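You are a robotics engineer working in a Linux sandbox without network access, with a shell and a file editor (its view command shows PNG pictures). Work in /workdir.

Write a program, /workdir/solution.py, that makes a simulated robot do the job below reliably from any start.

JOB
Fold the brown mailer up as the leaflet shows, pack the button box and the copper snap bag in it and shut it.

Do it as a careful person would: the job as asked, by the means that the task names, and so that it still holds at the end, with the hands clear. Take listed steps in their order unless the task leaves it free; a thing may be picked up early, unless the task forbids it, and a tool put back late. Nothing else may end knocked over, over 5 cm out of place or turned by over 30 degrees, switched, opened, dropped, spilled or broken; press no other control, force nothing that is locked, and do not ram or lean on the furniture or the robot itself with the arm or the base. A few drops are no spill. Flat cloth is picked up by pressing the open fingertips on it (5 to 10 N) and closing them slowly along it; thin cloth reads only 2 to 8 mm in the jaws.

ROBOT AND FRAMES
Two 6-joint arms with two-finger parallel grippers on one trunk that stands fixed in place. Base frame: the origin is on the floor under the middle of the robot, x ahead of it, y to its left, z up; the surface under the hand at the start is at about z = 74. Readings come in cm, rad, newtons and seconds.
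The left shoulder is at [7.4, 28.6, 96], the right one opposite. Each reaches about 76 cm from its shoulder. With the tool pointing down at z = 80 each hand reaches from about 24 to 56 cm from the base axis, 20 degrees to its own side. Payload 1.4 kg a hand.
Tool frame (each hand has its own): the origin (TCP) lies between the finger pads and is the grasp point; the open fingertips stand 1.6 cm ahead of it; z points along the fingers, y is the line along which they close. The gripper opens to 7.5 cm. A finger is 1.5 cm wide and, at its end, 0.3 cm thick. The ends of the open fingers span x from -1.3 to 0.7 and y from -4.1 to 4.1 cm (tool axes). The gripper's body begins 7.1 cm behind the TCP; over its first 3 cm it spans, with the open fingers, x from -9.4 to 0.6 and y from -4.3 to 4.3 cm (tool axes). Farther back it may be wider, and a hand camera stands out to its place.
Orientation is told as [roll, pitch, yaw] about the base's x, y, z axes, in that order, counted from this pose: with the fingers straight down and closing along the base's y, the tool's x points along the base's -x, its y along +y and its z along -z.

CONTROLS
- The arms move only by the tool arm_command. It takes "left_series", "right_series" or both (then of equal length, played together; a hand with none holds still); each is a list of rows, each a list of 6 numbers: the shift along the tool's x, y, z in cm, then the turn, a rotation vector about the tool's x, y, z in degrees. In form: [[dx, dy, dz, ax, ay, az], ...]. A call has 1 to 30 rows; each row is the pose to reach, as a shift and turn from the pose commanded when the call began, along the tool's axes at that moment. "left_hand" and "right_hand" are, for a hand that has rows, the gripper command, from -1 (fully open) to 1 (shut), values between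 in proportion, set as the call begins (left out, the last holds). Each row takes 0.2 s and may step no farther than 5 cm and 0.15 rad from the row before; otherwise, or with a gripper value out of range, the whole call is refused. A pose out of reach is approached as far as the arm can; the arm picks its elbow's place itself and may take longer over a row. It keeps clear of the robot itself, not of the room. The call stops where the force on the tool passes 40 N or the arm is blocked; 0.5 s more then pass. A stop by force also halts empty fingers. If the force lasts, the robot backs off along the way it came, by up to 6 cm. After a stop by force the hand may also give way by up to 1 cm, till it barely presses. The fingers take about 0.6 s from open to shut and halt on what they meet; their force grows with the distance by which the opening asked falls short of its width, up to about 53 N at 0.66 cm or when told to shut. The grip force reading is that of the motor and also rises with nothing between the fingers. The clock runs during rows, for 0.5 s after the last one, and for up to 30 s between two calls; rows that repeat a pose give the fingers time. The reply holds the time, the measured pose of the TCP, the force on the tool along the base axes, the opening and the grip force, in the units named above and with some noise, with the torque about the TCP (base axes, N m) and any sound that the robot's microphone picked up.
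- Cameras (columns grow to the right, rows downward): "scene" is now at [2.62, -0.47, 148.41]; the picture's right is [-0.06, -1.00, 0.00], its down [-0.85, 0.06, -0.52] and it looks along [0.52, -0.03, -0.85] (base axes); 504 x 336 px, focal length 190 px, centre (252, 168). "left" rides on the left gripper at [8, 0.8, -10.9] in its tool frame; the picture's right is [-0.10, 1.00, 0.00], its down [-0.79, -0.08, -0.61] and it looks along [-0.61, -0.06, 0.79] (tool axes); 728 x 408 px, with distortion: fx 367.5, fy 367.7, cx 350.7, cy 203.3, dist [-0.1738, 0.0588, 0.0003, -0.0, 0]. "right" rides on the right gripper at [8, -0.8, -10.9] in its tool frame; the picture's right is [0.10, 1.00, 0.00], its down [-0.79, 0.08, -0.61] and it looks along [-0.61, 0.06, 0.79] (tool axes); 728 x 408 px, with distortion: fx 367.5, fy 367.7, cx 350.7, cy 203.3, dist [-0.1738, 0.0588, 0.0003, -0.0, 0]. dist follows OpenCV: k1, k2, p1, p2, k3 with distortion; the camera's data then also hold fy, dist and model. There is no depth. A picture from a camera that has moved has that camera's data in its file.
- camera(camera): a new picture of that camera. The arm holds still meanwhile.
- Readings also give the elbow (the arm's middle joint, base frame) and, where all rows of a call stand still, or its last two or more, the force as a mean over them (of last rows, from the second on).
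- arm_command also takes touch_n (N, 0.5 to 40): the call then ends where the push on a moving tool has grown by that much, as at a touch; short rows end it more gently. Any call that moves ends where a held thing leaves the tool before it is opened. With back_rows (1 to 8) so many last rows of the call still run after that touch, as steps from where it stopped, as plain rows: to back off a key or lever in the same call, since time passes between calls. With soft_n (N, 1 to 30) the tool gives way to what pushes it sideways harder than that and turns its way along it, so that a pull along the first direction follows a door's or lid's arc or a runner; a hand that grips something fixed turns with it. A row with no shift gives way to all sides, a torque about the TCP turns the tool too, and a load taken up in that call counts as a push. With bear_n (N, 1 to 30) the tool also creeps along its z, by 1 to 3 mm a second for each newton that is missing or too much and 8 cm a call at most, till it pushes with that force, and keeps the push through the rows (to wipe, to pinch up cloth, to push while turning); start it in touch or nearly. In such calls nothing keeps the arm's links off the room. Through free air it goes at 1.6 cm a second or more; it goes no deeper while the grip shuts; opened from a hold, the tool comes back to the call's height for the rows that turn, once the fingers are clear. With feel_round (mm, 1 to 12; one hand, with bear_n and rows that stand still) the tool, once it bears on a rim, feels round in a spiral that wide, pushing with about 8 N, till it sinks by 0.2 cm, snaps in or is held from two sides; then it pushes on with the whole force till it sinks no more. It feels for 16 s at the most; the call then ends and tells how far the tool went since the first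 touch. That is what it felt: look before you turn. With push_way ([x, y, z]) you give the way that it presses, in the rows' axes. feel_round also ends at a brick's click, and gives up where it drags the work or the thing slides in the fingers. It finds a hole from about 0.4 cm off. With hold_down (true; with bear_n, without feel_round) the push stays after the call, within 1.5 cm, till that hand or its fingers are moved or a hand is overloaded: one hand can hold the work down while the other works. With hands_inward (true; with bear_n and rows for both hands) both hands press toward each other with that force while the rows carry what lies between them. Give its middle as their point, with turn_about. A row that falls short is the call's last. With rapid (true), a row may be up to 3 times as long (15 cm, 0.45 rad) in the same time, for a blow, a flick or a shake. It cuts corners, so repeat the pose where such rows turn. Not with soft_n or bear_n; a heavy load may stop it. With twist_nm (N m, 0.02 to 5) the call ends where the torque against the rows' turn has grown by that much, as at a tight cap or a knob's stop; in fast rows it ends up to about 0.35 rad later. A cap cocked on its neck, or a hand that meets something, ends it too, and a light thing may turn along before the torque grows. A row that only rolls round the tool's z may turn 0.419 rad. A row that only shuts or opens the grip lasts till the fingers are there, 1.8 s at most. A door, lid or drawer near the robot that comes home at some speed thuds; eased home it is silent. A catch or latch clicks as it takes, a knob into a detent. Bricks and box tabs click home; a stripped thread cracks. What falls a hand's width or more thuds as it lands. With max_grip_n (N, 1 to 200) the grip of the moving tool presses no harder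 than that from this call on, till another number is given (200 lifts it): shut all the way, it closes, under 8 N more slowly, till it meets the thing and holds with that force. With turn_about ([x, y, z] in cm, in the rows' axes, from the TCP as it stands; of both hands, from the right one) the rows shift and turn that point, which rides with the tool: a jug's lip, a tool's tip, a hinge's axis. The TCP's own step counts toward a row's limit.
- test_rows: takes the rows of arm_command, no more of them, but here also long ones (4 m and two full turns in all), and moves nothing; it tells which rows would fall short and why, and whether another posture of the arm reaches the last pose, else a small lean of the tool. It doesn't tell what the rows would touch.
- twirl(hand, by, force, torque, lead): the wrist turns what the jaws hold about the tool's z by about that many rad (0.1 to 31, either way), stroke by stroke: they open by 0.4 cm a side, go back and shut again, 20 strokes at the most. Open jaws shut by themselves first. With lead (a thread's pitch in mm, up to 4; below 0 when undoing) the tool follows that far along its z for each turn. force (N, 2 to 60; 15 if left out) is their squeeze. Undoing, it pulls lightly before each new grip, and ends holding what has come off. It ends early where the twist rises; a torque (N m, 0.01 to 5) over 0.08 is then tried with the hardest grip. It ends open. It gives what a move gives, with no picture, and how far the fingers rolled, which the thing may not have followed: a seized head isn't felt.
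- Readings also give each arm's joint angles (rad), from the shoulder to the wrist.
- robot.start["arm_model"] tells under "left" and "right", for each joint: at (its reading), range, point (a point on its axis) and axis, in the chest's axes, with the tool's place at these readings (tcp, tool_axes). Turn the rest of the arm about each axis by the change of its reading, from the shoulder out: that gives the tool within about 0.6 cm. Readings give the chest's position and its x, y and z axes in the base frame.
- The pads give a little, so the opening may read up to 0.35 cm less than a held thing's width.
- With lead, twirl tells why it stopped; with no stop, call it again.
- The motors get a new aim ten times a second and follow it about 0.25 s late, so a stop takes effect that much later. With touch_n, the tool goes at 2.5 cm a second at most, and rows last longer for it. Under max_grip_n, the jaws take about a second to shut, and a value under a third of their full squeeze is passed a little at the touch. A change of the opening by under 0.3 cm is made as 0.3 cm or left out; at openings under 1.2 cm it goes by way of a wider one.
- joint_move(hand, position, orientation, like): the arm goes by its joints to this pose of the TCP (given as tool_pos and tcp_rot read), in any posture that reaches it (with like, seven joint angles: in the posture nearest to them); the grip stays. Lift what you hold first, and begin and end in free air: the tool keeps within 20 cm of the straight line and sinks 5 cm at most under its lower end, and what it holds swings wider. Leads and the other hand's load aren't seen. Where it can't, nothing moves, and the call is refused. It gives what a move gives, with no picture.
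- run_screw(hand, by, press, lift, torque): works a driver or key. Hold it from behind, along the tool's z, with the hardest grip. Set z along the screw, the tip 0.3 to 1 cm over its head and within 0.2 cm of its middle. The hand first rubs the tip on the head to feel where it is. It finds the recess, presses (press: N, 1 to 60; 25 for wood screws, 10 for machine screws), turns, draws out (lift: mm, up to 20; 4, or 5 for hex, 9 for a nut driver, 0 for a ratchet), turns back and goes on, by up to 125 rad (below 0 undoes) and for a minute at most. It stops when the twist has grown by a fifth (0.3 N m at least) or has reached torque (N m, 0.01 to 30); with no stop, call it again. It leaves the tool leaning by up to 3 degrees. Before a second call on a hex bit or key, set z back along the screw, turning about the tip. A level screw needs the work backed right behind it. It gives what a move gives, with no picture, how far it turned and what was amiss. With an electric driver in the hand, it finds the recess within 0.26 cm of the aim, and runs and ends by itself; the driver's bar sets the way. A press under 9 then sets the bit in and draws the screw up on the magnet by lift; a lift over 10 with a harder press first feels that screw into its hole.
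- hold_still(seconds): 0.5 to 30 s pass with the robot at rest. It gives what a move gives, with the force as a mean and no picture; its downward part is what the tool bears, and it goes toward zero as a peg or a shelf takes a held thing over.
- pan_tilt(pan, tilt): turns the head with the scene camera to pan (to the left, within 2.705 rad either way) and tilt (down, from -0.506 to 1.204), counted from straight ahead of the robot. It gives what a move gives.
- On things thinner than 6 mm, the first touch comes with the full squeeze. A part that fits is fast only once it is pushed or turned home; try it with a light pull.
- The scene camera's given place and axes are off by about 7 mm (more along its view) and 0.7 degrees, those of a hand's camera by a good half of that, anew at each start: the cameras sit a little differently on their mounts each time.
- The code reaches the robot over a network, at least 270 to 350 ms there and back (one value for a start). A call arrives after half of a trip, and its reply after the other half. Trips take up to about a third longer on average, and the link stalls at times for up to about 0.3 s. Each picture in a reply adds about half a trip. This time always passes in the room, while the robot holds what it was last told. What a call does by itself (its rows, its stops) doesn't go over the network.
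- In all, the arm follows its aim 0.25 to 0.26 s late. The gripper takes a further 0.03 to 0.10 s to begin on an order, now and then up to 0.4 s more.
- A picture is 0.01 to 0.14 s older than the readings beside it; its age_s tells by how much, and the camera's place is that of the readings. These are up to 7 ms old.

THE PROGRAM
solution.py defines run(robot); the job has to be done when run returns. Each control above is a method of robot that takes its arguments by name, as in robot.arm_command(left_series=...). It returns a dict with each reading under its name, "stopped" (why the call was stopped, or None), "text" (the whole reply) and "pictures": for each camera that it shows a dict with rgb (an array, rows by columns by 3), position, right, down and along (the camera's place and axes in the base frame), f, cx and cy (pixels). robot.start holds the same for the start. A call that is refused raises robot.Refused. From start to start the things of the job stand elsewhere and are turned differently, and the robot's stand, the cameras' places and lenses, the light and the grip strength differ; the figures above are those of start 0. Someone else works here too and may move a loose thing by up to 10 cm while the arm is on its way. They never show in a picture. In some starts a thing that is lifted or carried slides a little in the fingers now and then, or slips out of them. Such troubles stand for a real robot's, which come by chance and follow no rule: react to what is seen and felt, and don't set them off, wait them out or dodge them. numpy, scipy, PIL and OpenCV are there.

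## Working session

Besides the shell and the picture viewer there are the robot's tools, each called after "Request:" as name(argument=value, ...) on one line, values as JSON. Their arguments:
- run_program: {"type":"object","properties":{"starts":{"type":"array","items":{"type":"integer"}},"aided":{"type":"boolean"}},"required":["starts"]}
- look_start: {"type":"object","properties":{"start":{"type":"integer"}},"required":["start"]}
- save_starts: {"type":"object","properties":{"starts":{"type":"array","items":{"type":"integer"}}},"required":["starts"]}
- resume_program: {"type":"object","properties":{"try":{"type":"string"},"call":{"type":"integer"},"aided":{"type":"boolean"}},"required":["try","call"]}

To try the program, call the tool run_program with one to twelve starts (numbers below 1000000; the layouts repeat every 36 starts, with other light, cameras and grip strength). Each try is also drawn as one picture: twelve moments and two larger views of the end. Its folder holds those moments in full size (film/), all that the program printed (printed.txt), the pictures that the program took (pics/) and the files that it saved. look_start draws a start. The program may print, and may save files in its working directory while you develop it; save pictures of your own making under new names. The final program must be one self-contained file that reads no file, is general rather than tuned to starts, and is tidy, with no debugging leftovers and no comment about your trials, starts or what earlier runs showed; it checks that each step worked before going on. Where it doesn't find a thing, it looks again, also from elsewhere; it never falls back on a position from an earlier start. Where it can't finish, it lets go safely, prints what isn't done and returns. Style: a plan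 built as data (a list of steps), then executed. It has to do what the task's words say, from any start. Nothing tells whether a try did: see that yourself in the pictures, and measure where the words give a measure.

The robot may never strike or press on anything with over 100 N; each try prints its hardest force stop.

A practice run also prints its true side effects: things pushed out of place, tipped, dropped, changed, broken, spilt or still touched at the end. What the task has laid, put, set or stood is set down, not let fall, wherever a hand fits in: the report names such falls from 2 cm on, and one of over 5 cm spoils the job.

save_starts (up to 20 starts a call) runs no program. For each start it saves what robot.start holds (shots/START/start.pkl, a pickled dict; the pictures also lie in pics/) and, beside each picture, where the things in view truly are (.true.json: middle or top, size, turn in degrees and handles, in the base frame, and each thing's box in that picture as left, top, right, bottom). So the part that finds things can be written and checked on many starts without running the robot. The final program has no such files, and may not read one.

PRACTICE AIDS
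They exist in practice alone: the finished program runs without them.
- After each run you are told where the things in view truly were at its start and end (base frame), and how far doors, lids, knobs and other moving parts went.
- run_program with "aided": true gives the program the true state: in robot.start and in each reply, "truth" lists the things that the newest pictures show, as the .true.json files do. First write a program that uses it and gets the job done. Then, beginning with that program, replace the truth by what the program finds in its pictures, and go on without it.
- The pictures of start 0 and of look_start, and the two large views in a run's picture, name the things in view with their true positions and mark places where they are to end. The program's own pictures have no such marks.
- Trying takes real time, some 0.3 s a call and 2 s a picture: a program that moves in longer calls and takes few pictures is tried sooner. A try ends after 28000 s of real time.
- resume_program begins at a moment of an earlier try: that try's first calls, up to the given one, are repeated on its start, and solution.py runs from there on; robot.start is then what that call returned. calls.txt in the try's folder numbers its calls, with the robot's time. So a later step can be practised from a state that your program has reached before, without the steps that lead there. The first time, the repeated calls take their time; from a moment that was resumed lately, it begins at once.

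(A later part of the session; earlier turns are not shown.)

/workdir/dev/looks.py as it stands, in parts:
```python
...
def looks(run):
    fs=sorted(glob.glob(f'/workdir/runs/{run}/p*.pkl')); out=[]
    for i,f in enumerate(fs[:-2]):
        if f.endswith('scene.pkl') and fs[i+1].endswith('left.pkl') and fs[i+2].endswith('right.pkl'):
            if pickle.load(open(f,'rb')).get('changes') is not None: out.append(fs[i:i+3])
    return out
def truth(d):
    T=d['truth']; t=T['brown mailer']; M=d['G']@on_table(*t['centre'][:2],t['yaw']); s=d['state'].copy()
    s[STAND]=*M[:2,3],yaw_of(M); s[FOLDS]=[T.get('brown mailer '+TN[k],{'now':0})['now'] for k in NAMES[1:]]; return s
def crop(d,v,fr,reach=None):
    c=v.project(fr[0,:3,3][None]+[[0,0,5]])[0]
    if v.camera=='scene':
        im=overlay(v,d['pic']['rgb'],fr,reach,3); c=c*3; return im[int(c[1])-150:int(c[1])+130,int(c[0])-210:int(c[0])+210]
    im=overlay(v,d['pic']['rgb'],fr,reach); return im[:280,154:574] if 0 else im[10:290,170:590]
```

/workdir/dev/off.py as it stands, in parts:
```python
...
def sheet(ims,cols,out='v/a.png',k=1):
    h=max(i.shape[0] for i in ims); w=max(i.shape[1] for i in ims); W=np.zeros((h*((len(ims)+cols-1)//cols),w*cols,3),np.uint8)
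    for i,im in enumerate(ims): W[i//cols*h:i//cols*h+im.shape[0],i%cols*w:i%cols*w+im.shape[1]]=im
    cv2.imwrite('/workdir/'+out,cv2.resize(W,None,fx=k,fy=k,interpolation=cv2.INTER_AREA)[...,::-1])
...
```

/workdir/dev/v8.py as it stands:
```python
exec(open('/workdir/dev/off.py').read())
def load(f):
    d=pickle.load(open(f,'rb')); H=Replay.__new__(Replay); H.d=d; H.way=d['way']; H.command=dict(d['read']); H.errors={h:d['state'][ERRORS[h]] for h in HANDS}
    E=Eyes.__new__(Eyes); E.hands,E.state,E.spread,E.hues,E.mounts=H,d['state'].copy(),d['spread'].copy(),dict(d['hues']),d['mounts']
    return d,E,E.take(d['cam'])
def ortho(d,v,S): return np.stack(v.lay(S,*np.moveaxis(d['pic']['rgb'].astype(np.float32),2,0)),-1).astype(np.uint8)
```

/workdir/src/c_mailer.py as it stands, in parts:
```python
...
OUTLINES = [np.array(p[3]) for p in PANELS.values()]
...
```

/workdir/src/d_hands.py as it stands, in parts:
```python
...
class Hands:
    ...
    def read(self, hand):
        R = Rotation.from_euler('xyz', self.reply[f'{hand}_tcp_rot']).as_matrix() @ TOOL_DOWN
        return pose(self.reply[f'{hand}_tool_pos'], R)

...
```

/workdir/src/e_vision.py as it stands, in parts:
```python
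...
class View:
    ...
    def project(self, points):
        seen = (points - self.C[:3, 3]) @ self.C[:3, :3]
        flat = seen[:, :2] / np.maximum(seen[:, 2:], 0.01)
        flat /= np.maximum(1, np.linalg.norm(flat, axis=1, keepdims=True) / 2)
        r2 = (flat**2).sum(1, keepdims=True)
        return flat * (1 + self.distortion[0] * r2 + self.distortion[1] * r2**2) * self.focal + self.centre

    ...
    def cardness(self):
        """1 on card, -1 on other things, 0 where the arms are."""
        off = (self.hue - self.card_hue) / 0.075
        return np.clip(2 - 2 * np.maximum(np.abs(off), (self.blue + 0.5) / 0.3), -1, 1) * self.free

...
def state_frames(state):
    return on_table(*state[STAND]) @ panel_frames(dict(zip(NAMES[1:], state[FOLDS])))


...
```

View /workdir/v/a.png

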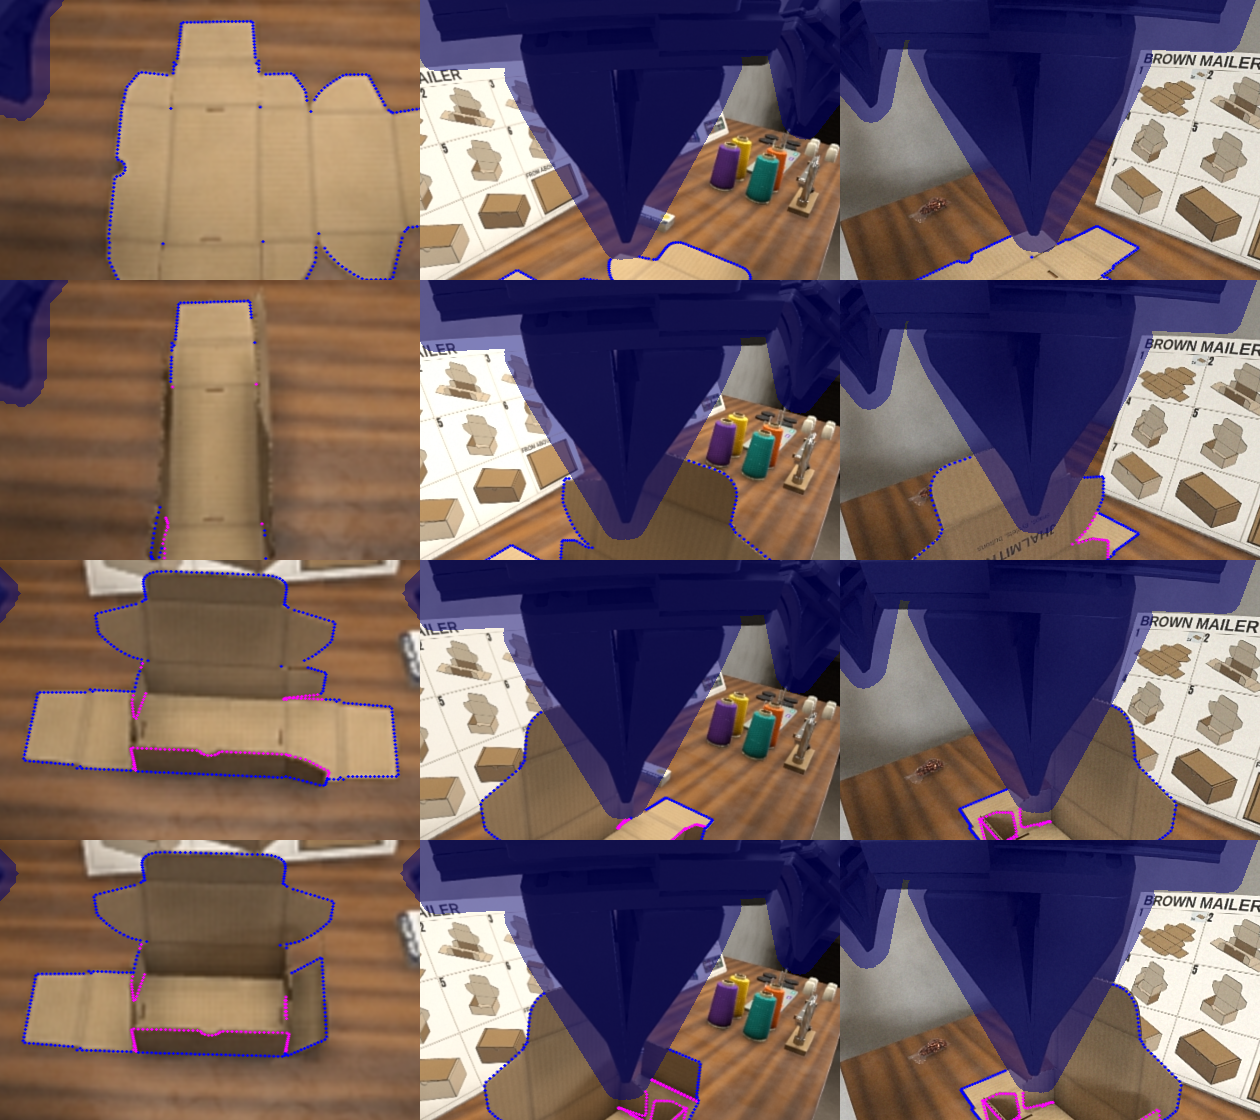

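```bash
cd /workdir; sed -i 's/return im\[:280,154:574\] if 0 else im\[10:290,170:590\]/return im[128:408,170:590]/' dev/looks.py; cat > dev/w3.py <<'E'
exec(open('/workdir/dev/looks.py').read())
L=looks(sys.argv[1]); print(len(L)); ims=[]
for k in eval(sys.argv[2]):
    X3=[load(f) for f in L[k]]; s=truth(X3[2][0])
    for d,E,v in X3: ims.append(crop(d,v,state_frames(s)))
    for d,E,v in X3:
        d['pic']['rgb']=np.repeat(((v.cardness()+1)*127).astype(np.uint8)[...,None],3,2); ims.append(crop(d,v,state_frames(s)))
sheet(ims,6,k=.7)
E
python3 dev/w3.py 089_start9 "[2,3,7,8,13,15,16]"
```

```text
18
```

View /workdir/v/a.png

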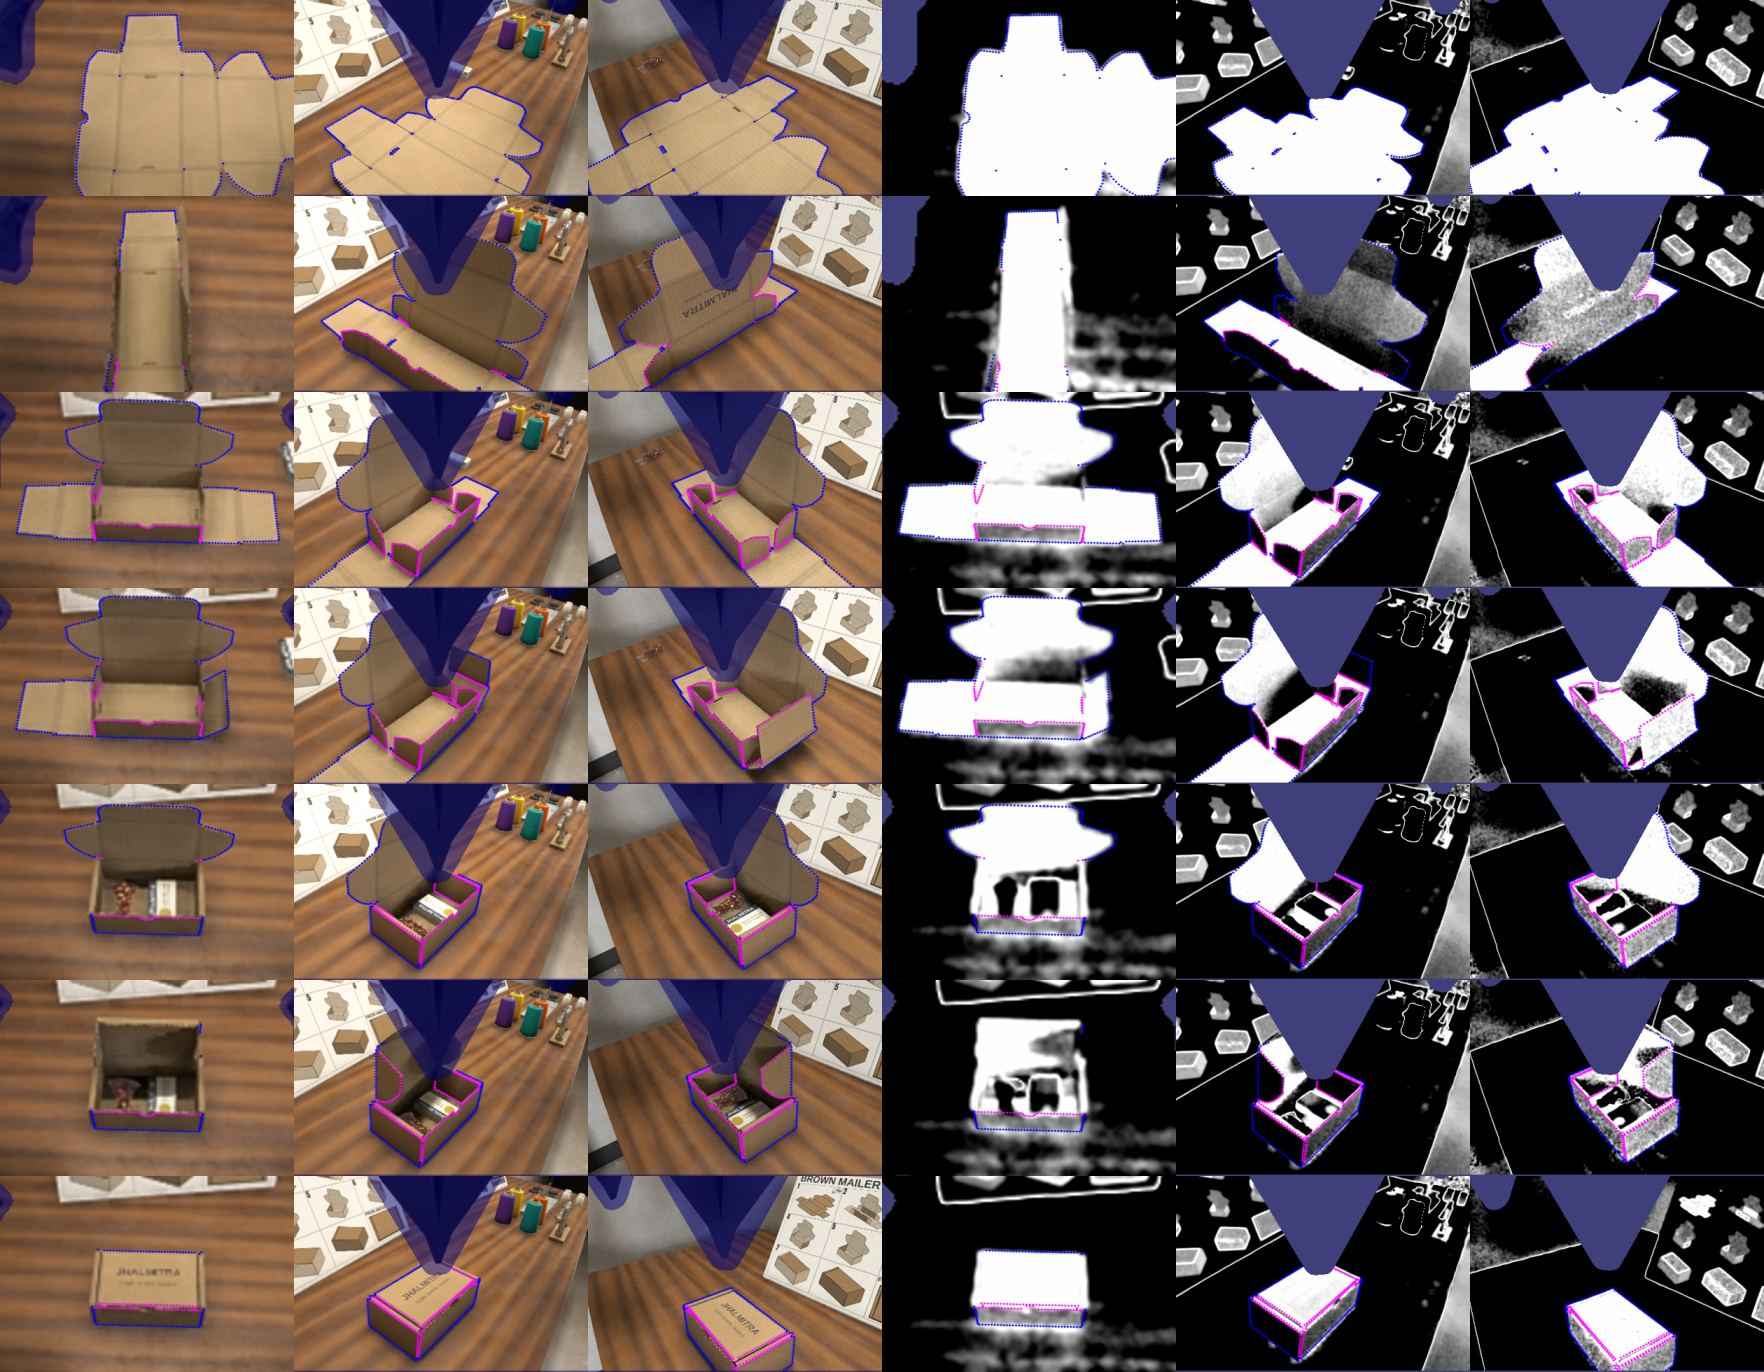

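```bash
cd /workdir; cat > dev/w4.py <<'E'
exec(open('/workdir/dev/looks.py').read())
def silhouette(v,frames):
    m=np.zeros(v.hue.shape,np.uint8)
    for F,o in zip(frames,OUTLINES): cv2.fillPoly(m,[(v.project(o@F[:3,:2].T+F[:3,3])*16).astype(np.int32)],1,shift=4)
    return m
ims=[]; DATA={}
for run in ['089_start0','089_start24','089_start12','089_start22','089_start9','077_start7','077_start19']:
    L=looks(run); P={c:([],[]) for c in ('scene','left','right')}
    for fs in L[2:14]:
        X3=[load(f) for f in fs]; s=truth(X3[2][0]); fr=state_frames(s)
        if 'pack' in X3[0][0]['tag']: continue
        for d,E,v in X3:
            m=silhouette(v,fr); k=5 if v.camera=='scene' else 11; K=lambda n:np.ones((n,n),np.uint8)
            a=(cv2.erode(m,K(k))>0)&(v.free>0); b=(cv2.dilate(m,K(k*5))>0)&(cv2.dilate(m,K(k))==0)&(v.free>0)
            F=np.stack([v.light,v.hue-v.card_hue,v.blue],-1); P[v.camera][0].append(F[a]); P[v.camera][1].append(F[b])
    for c in P:
        DATA[run,c]=[np.vstack(p) for p in P[c]]
        if c=='right': continue
        for f,yr in ((lambda p:p[:,1],(-.35,.15)),(lambda p:p[:,2]-2.3*p[:,1],(-1,.1))):
            H=[np.histogram2d(f(p),p[:,0],(150,200),(yr,(2.8,5.6)))[0][::-1] for p in DATA[run,c]]
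            im=np.stack([np.log1p(H[1])/np.log1p(H[1].max()),np.log1p(H[0])/np.log1p(H[0].max()),0*H[0]],-1); im=(im*255).astype(np.uint8); im[0]=im[:,0]=90; im[45,::4]=255
            ims.append(im)
pickle.dump(DATA,open('/tmp/col.pkl','wb'))
sheet(ims,4,k=1.3)
E
python3 dev/w4.py
```

```text
(no output)
```

View /workdir/v/a.png

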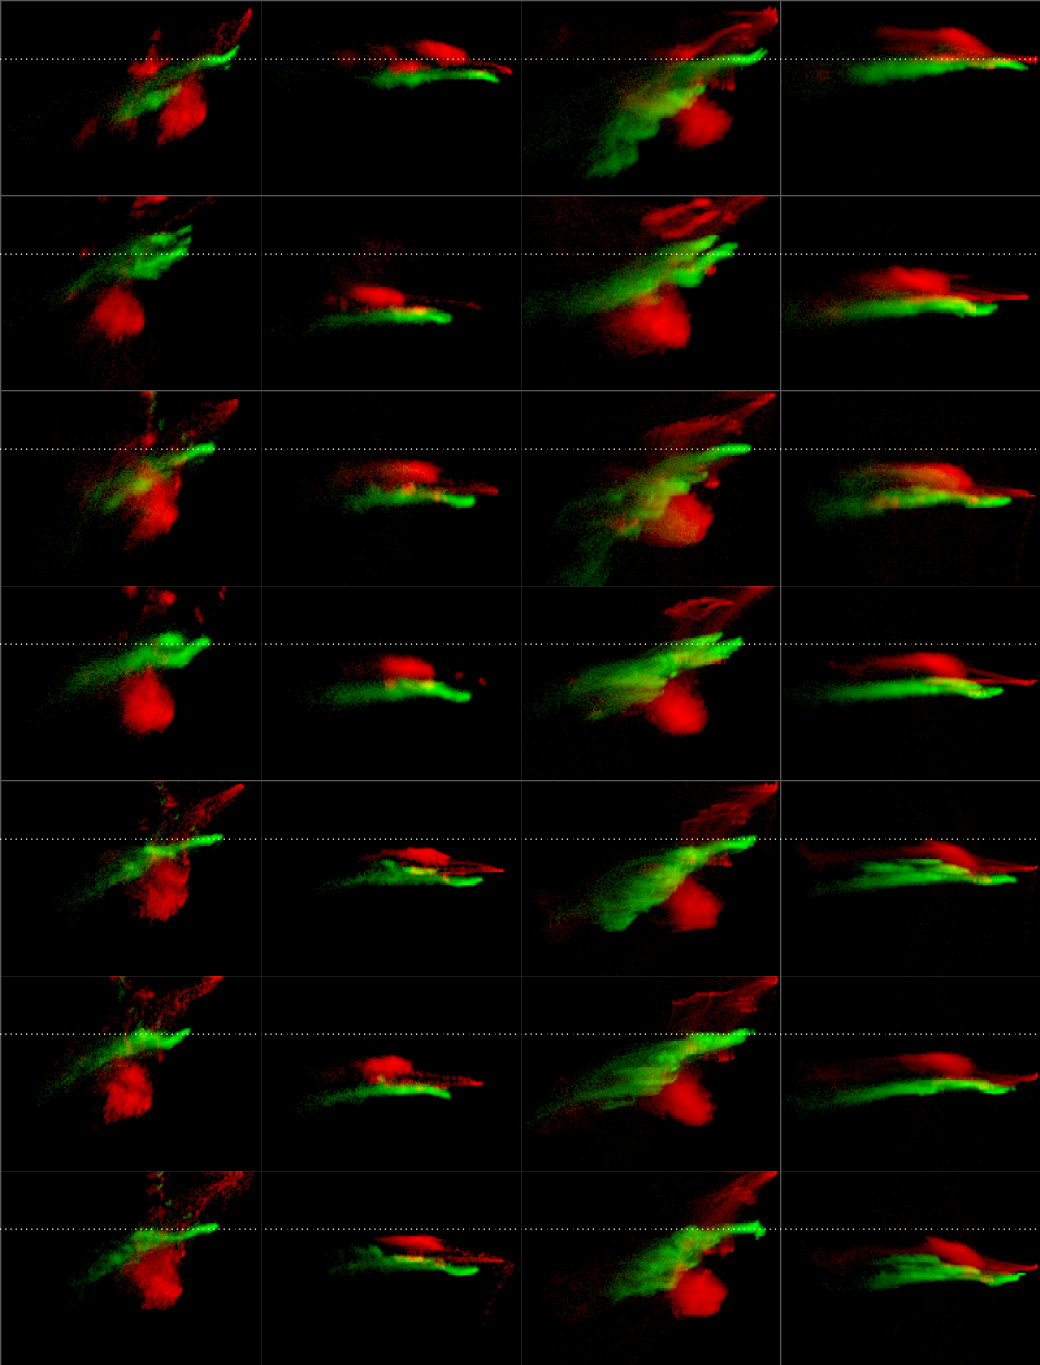

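```bash
cd /workdir; cat > dev/w5.py <<'E'
import pickle,numpy as np
from scipy.optimize import minimize
np.set_printoptions(precision=3,suppress=True,linewidth=200)
D=pickle.load(open('/tmp/col.pkl','rb')); rng=np.random.default_rng(0); S={}
for k,(a,b) in D.items():
    if '12' in k[0]: continue
    top=a[(a[:,0]>np.percentile(a[:,0],75))&(abs(a[:,1])<.02)]; ref=np.median(top,0); ref[1]=0
    S[k]=[x[rng.integers(0,len(x),4000)]-ref for x in (a,b)]
def f(p,x):
    l,h,b=x.T
    return np.minimum(p[0]-(b-p[1]*h-p[2]*l), (p[3]-(h-p[4]*l))*1.0)
def loss(p): return np.mean([np.mean(1/(1+np.exp(np.clip(f(p,a)/.012,-30,30))))+np.mean(1/(1+np.exp(np.clip(-f(p,b)/.012,-30,30)))) for a,b in S.values()])/2
for p0 in ([.07,2.3,0,.06,0],[.07,2.,.05,.05,.05]):
    r=minimize(loss,p0,method='Nelder-Mead',options=dict(maxiter=1500)); print(r.x,r.fun)
for k,(a,b) in S.items(): print(k,'%.3f %.3f'%((f(r.x,a)<0).mean(),(f(r.x,b)>0).mean()),'old %.3f %.3f'%((abs(a[:,1])>.075).mean(),(abs(b[:,1])<.075).mean()), np.percentile(r.x[0]-(a[:,2]-r.x[1]*a[:,1]-r.x[2]*a[:,0]),[10,50,90]),np.percentile(f(r.x,b),[10,50,90]))
E
python3 dev/w5.py
```

```text
[ 0.126  3.215 -0.089  0.068  0.059] 0.043223431051321606
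[ 0.126  3.215 -0.089  0.068  0.059] 0.04322343294985501
('089_start0', 'scene') 0.000 0.222 old 0.263 0.252 [0.117 0.142 0.163] [-0.102 -0.065  0.042]
('089_start0', 'left') 0.001 0.150 old 0.338 0.161 [0.104 0.13  0.149] [-0.126 -0.087  0.012]
('089_start0', 'right') 0.001 0.046 old 0.295 0.166 [0.087 0.118 0.146] [-0.15  -0.107 -0.023]
('089_start24', 'scene') 0.001 0.019 old 0.007 0.018 [0.105 0.131 0.161] [-0.117 -0.09  -0.057]
('089_start24', 'left') 0.000 0.029 old 0.092 0.067 [0.07  0.114 0.138] [-0.169 -0.135 -0.037]
('089_start24', 'right') 0.001 0.017 old 0.032 0.033 [0.101 0.137 0.159] [-0.13  -0.101 -0.061]
('089_start22', 'scene') 0.000 0.008 old 0.027 0.025 [0.07  0.104 0.135] [-0.171 -0.137 -0.075]
('089_start22', 'left') 0.000 0.041 old 0.157 0.052 [0.076 0.105 0.126] [-0.179 -0.153 -0.052]
('089_start22', 'right') 0.001 0.007 old 0.031 0.018 [0.078 0.105 0.13 ] [-0.155 -0.133 -0.084]
('089_start9', 'scene') 0.004 0.079 old 0.069 0.148 [0.08  0.121 0.144] [-0.13  -0.099 -0.015]
('089_start9', 'left') 0.074 0.068 old 0.303 0.087 [0.026 0.079 0.106] [-0.178 -0.138 -0.029]
('089_start9', 'right') 0.016 0.053 old 0.092 0.086 [0.033 0.105 0.14 ] [-0.141 -0.105 -0.033]
('077_start7', 'scene') 0.014 0.050 old 0.033 0.074 [0.082 0.108 0.142] [-0.155 -0.124 -0.039]
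('077_start7', 'left') 0.000 0.066 old 0.145 0.072 [0.07  0.095 0.119] [-0.177 -0.155 -0.037]
('077_start7', 'right') 0.000 0.041 old 0.053 0.067 [0.075 0.103 0.124] [-0.168 -0.133 -0.042]
('077_start19', 'scene') 0.026 0.070 old 0.056 0.129 [0.105 0.138 0.156] [-0.13  -0.109 -0.027]
('077_start19', 'left') 0.001 0.060 old 0.131 0.066 [0.097 0.14  0.163] [-0.128 -0.095 -0.044]
('077_start19', 'right') 0.004 0.078 old 0.059 0.116 [0.073 0.133 0.16 ] [-0.136 -0.097 -0.018]
```

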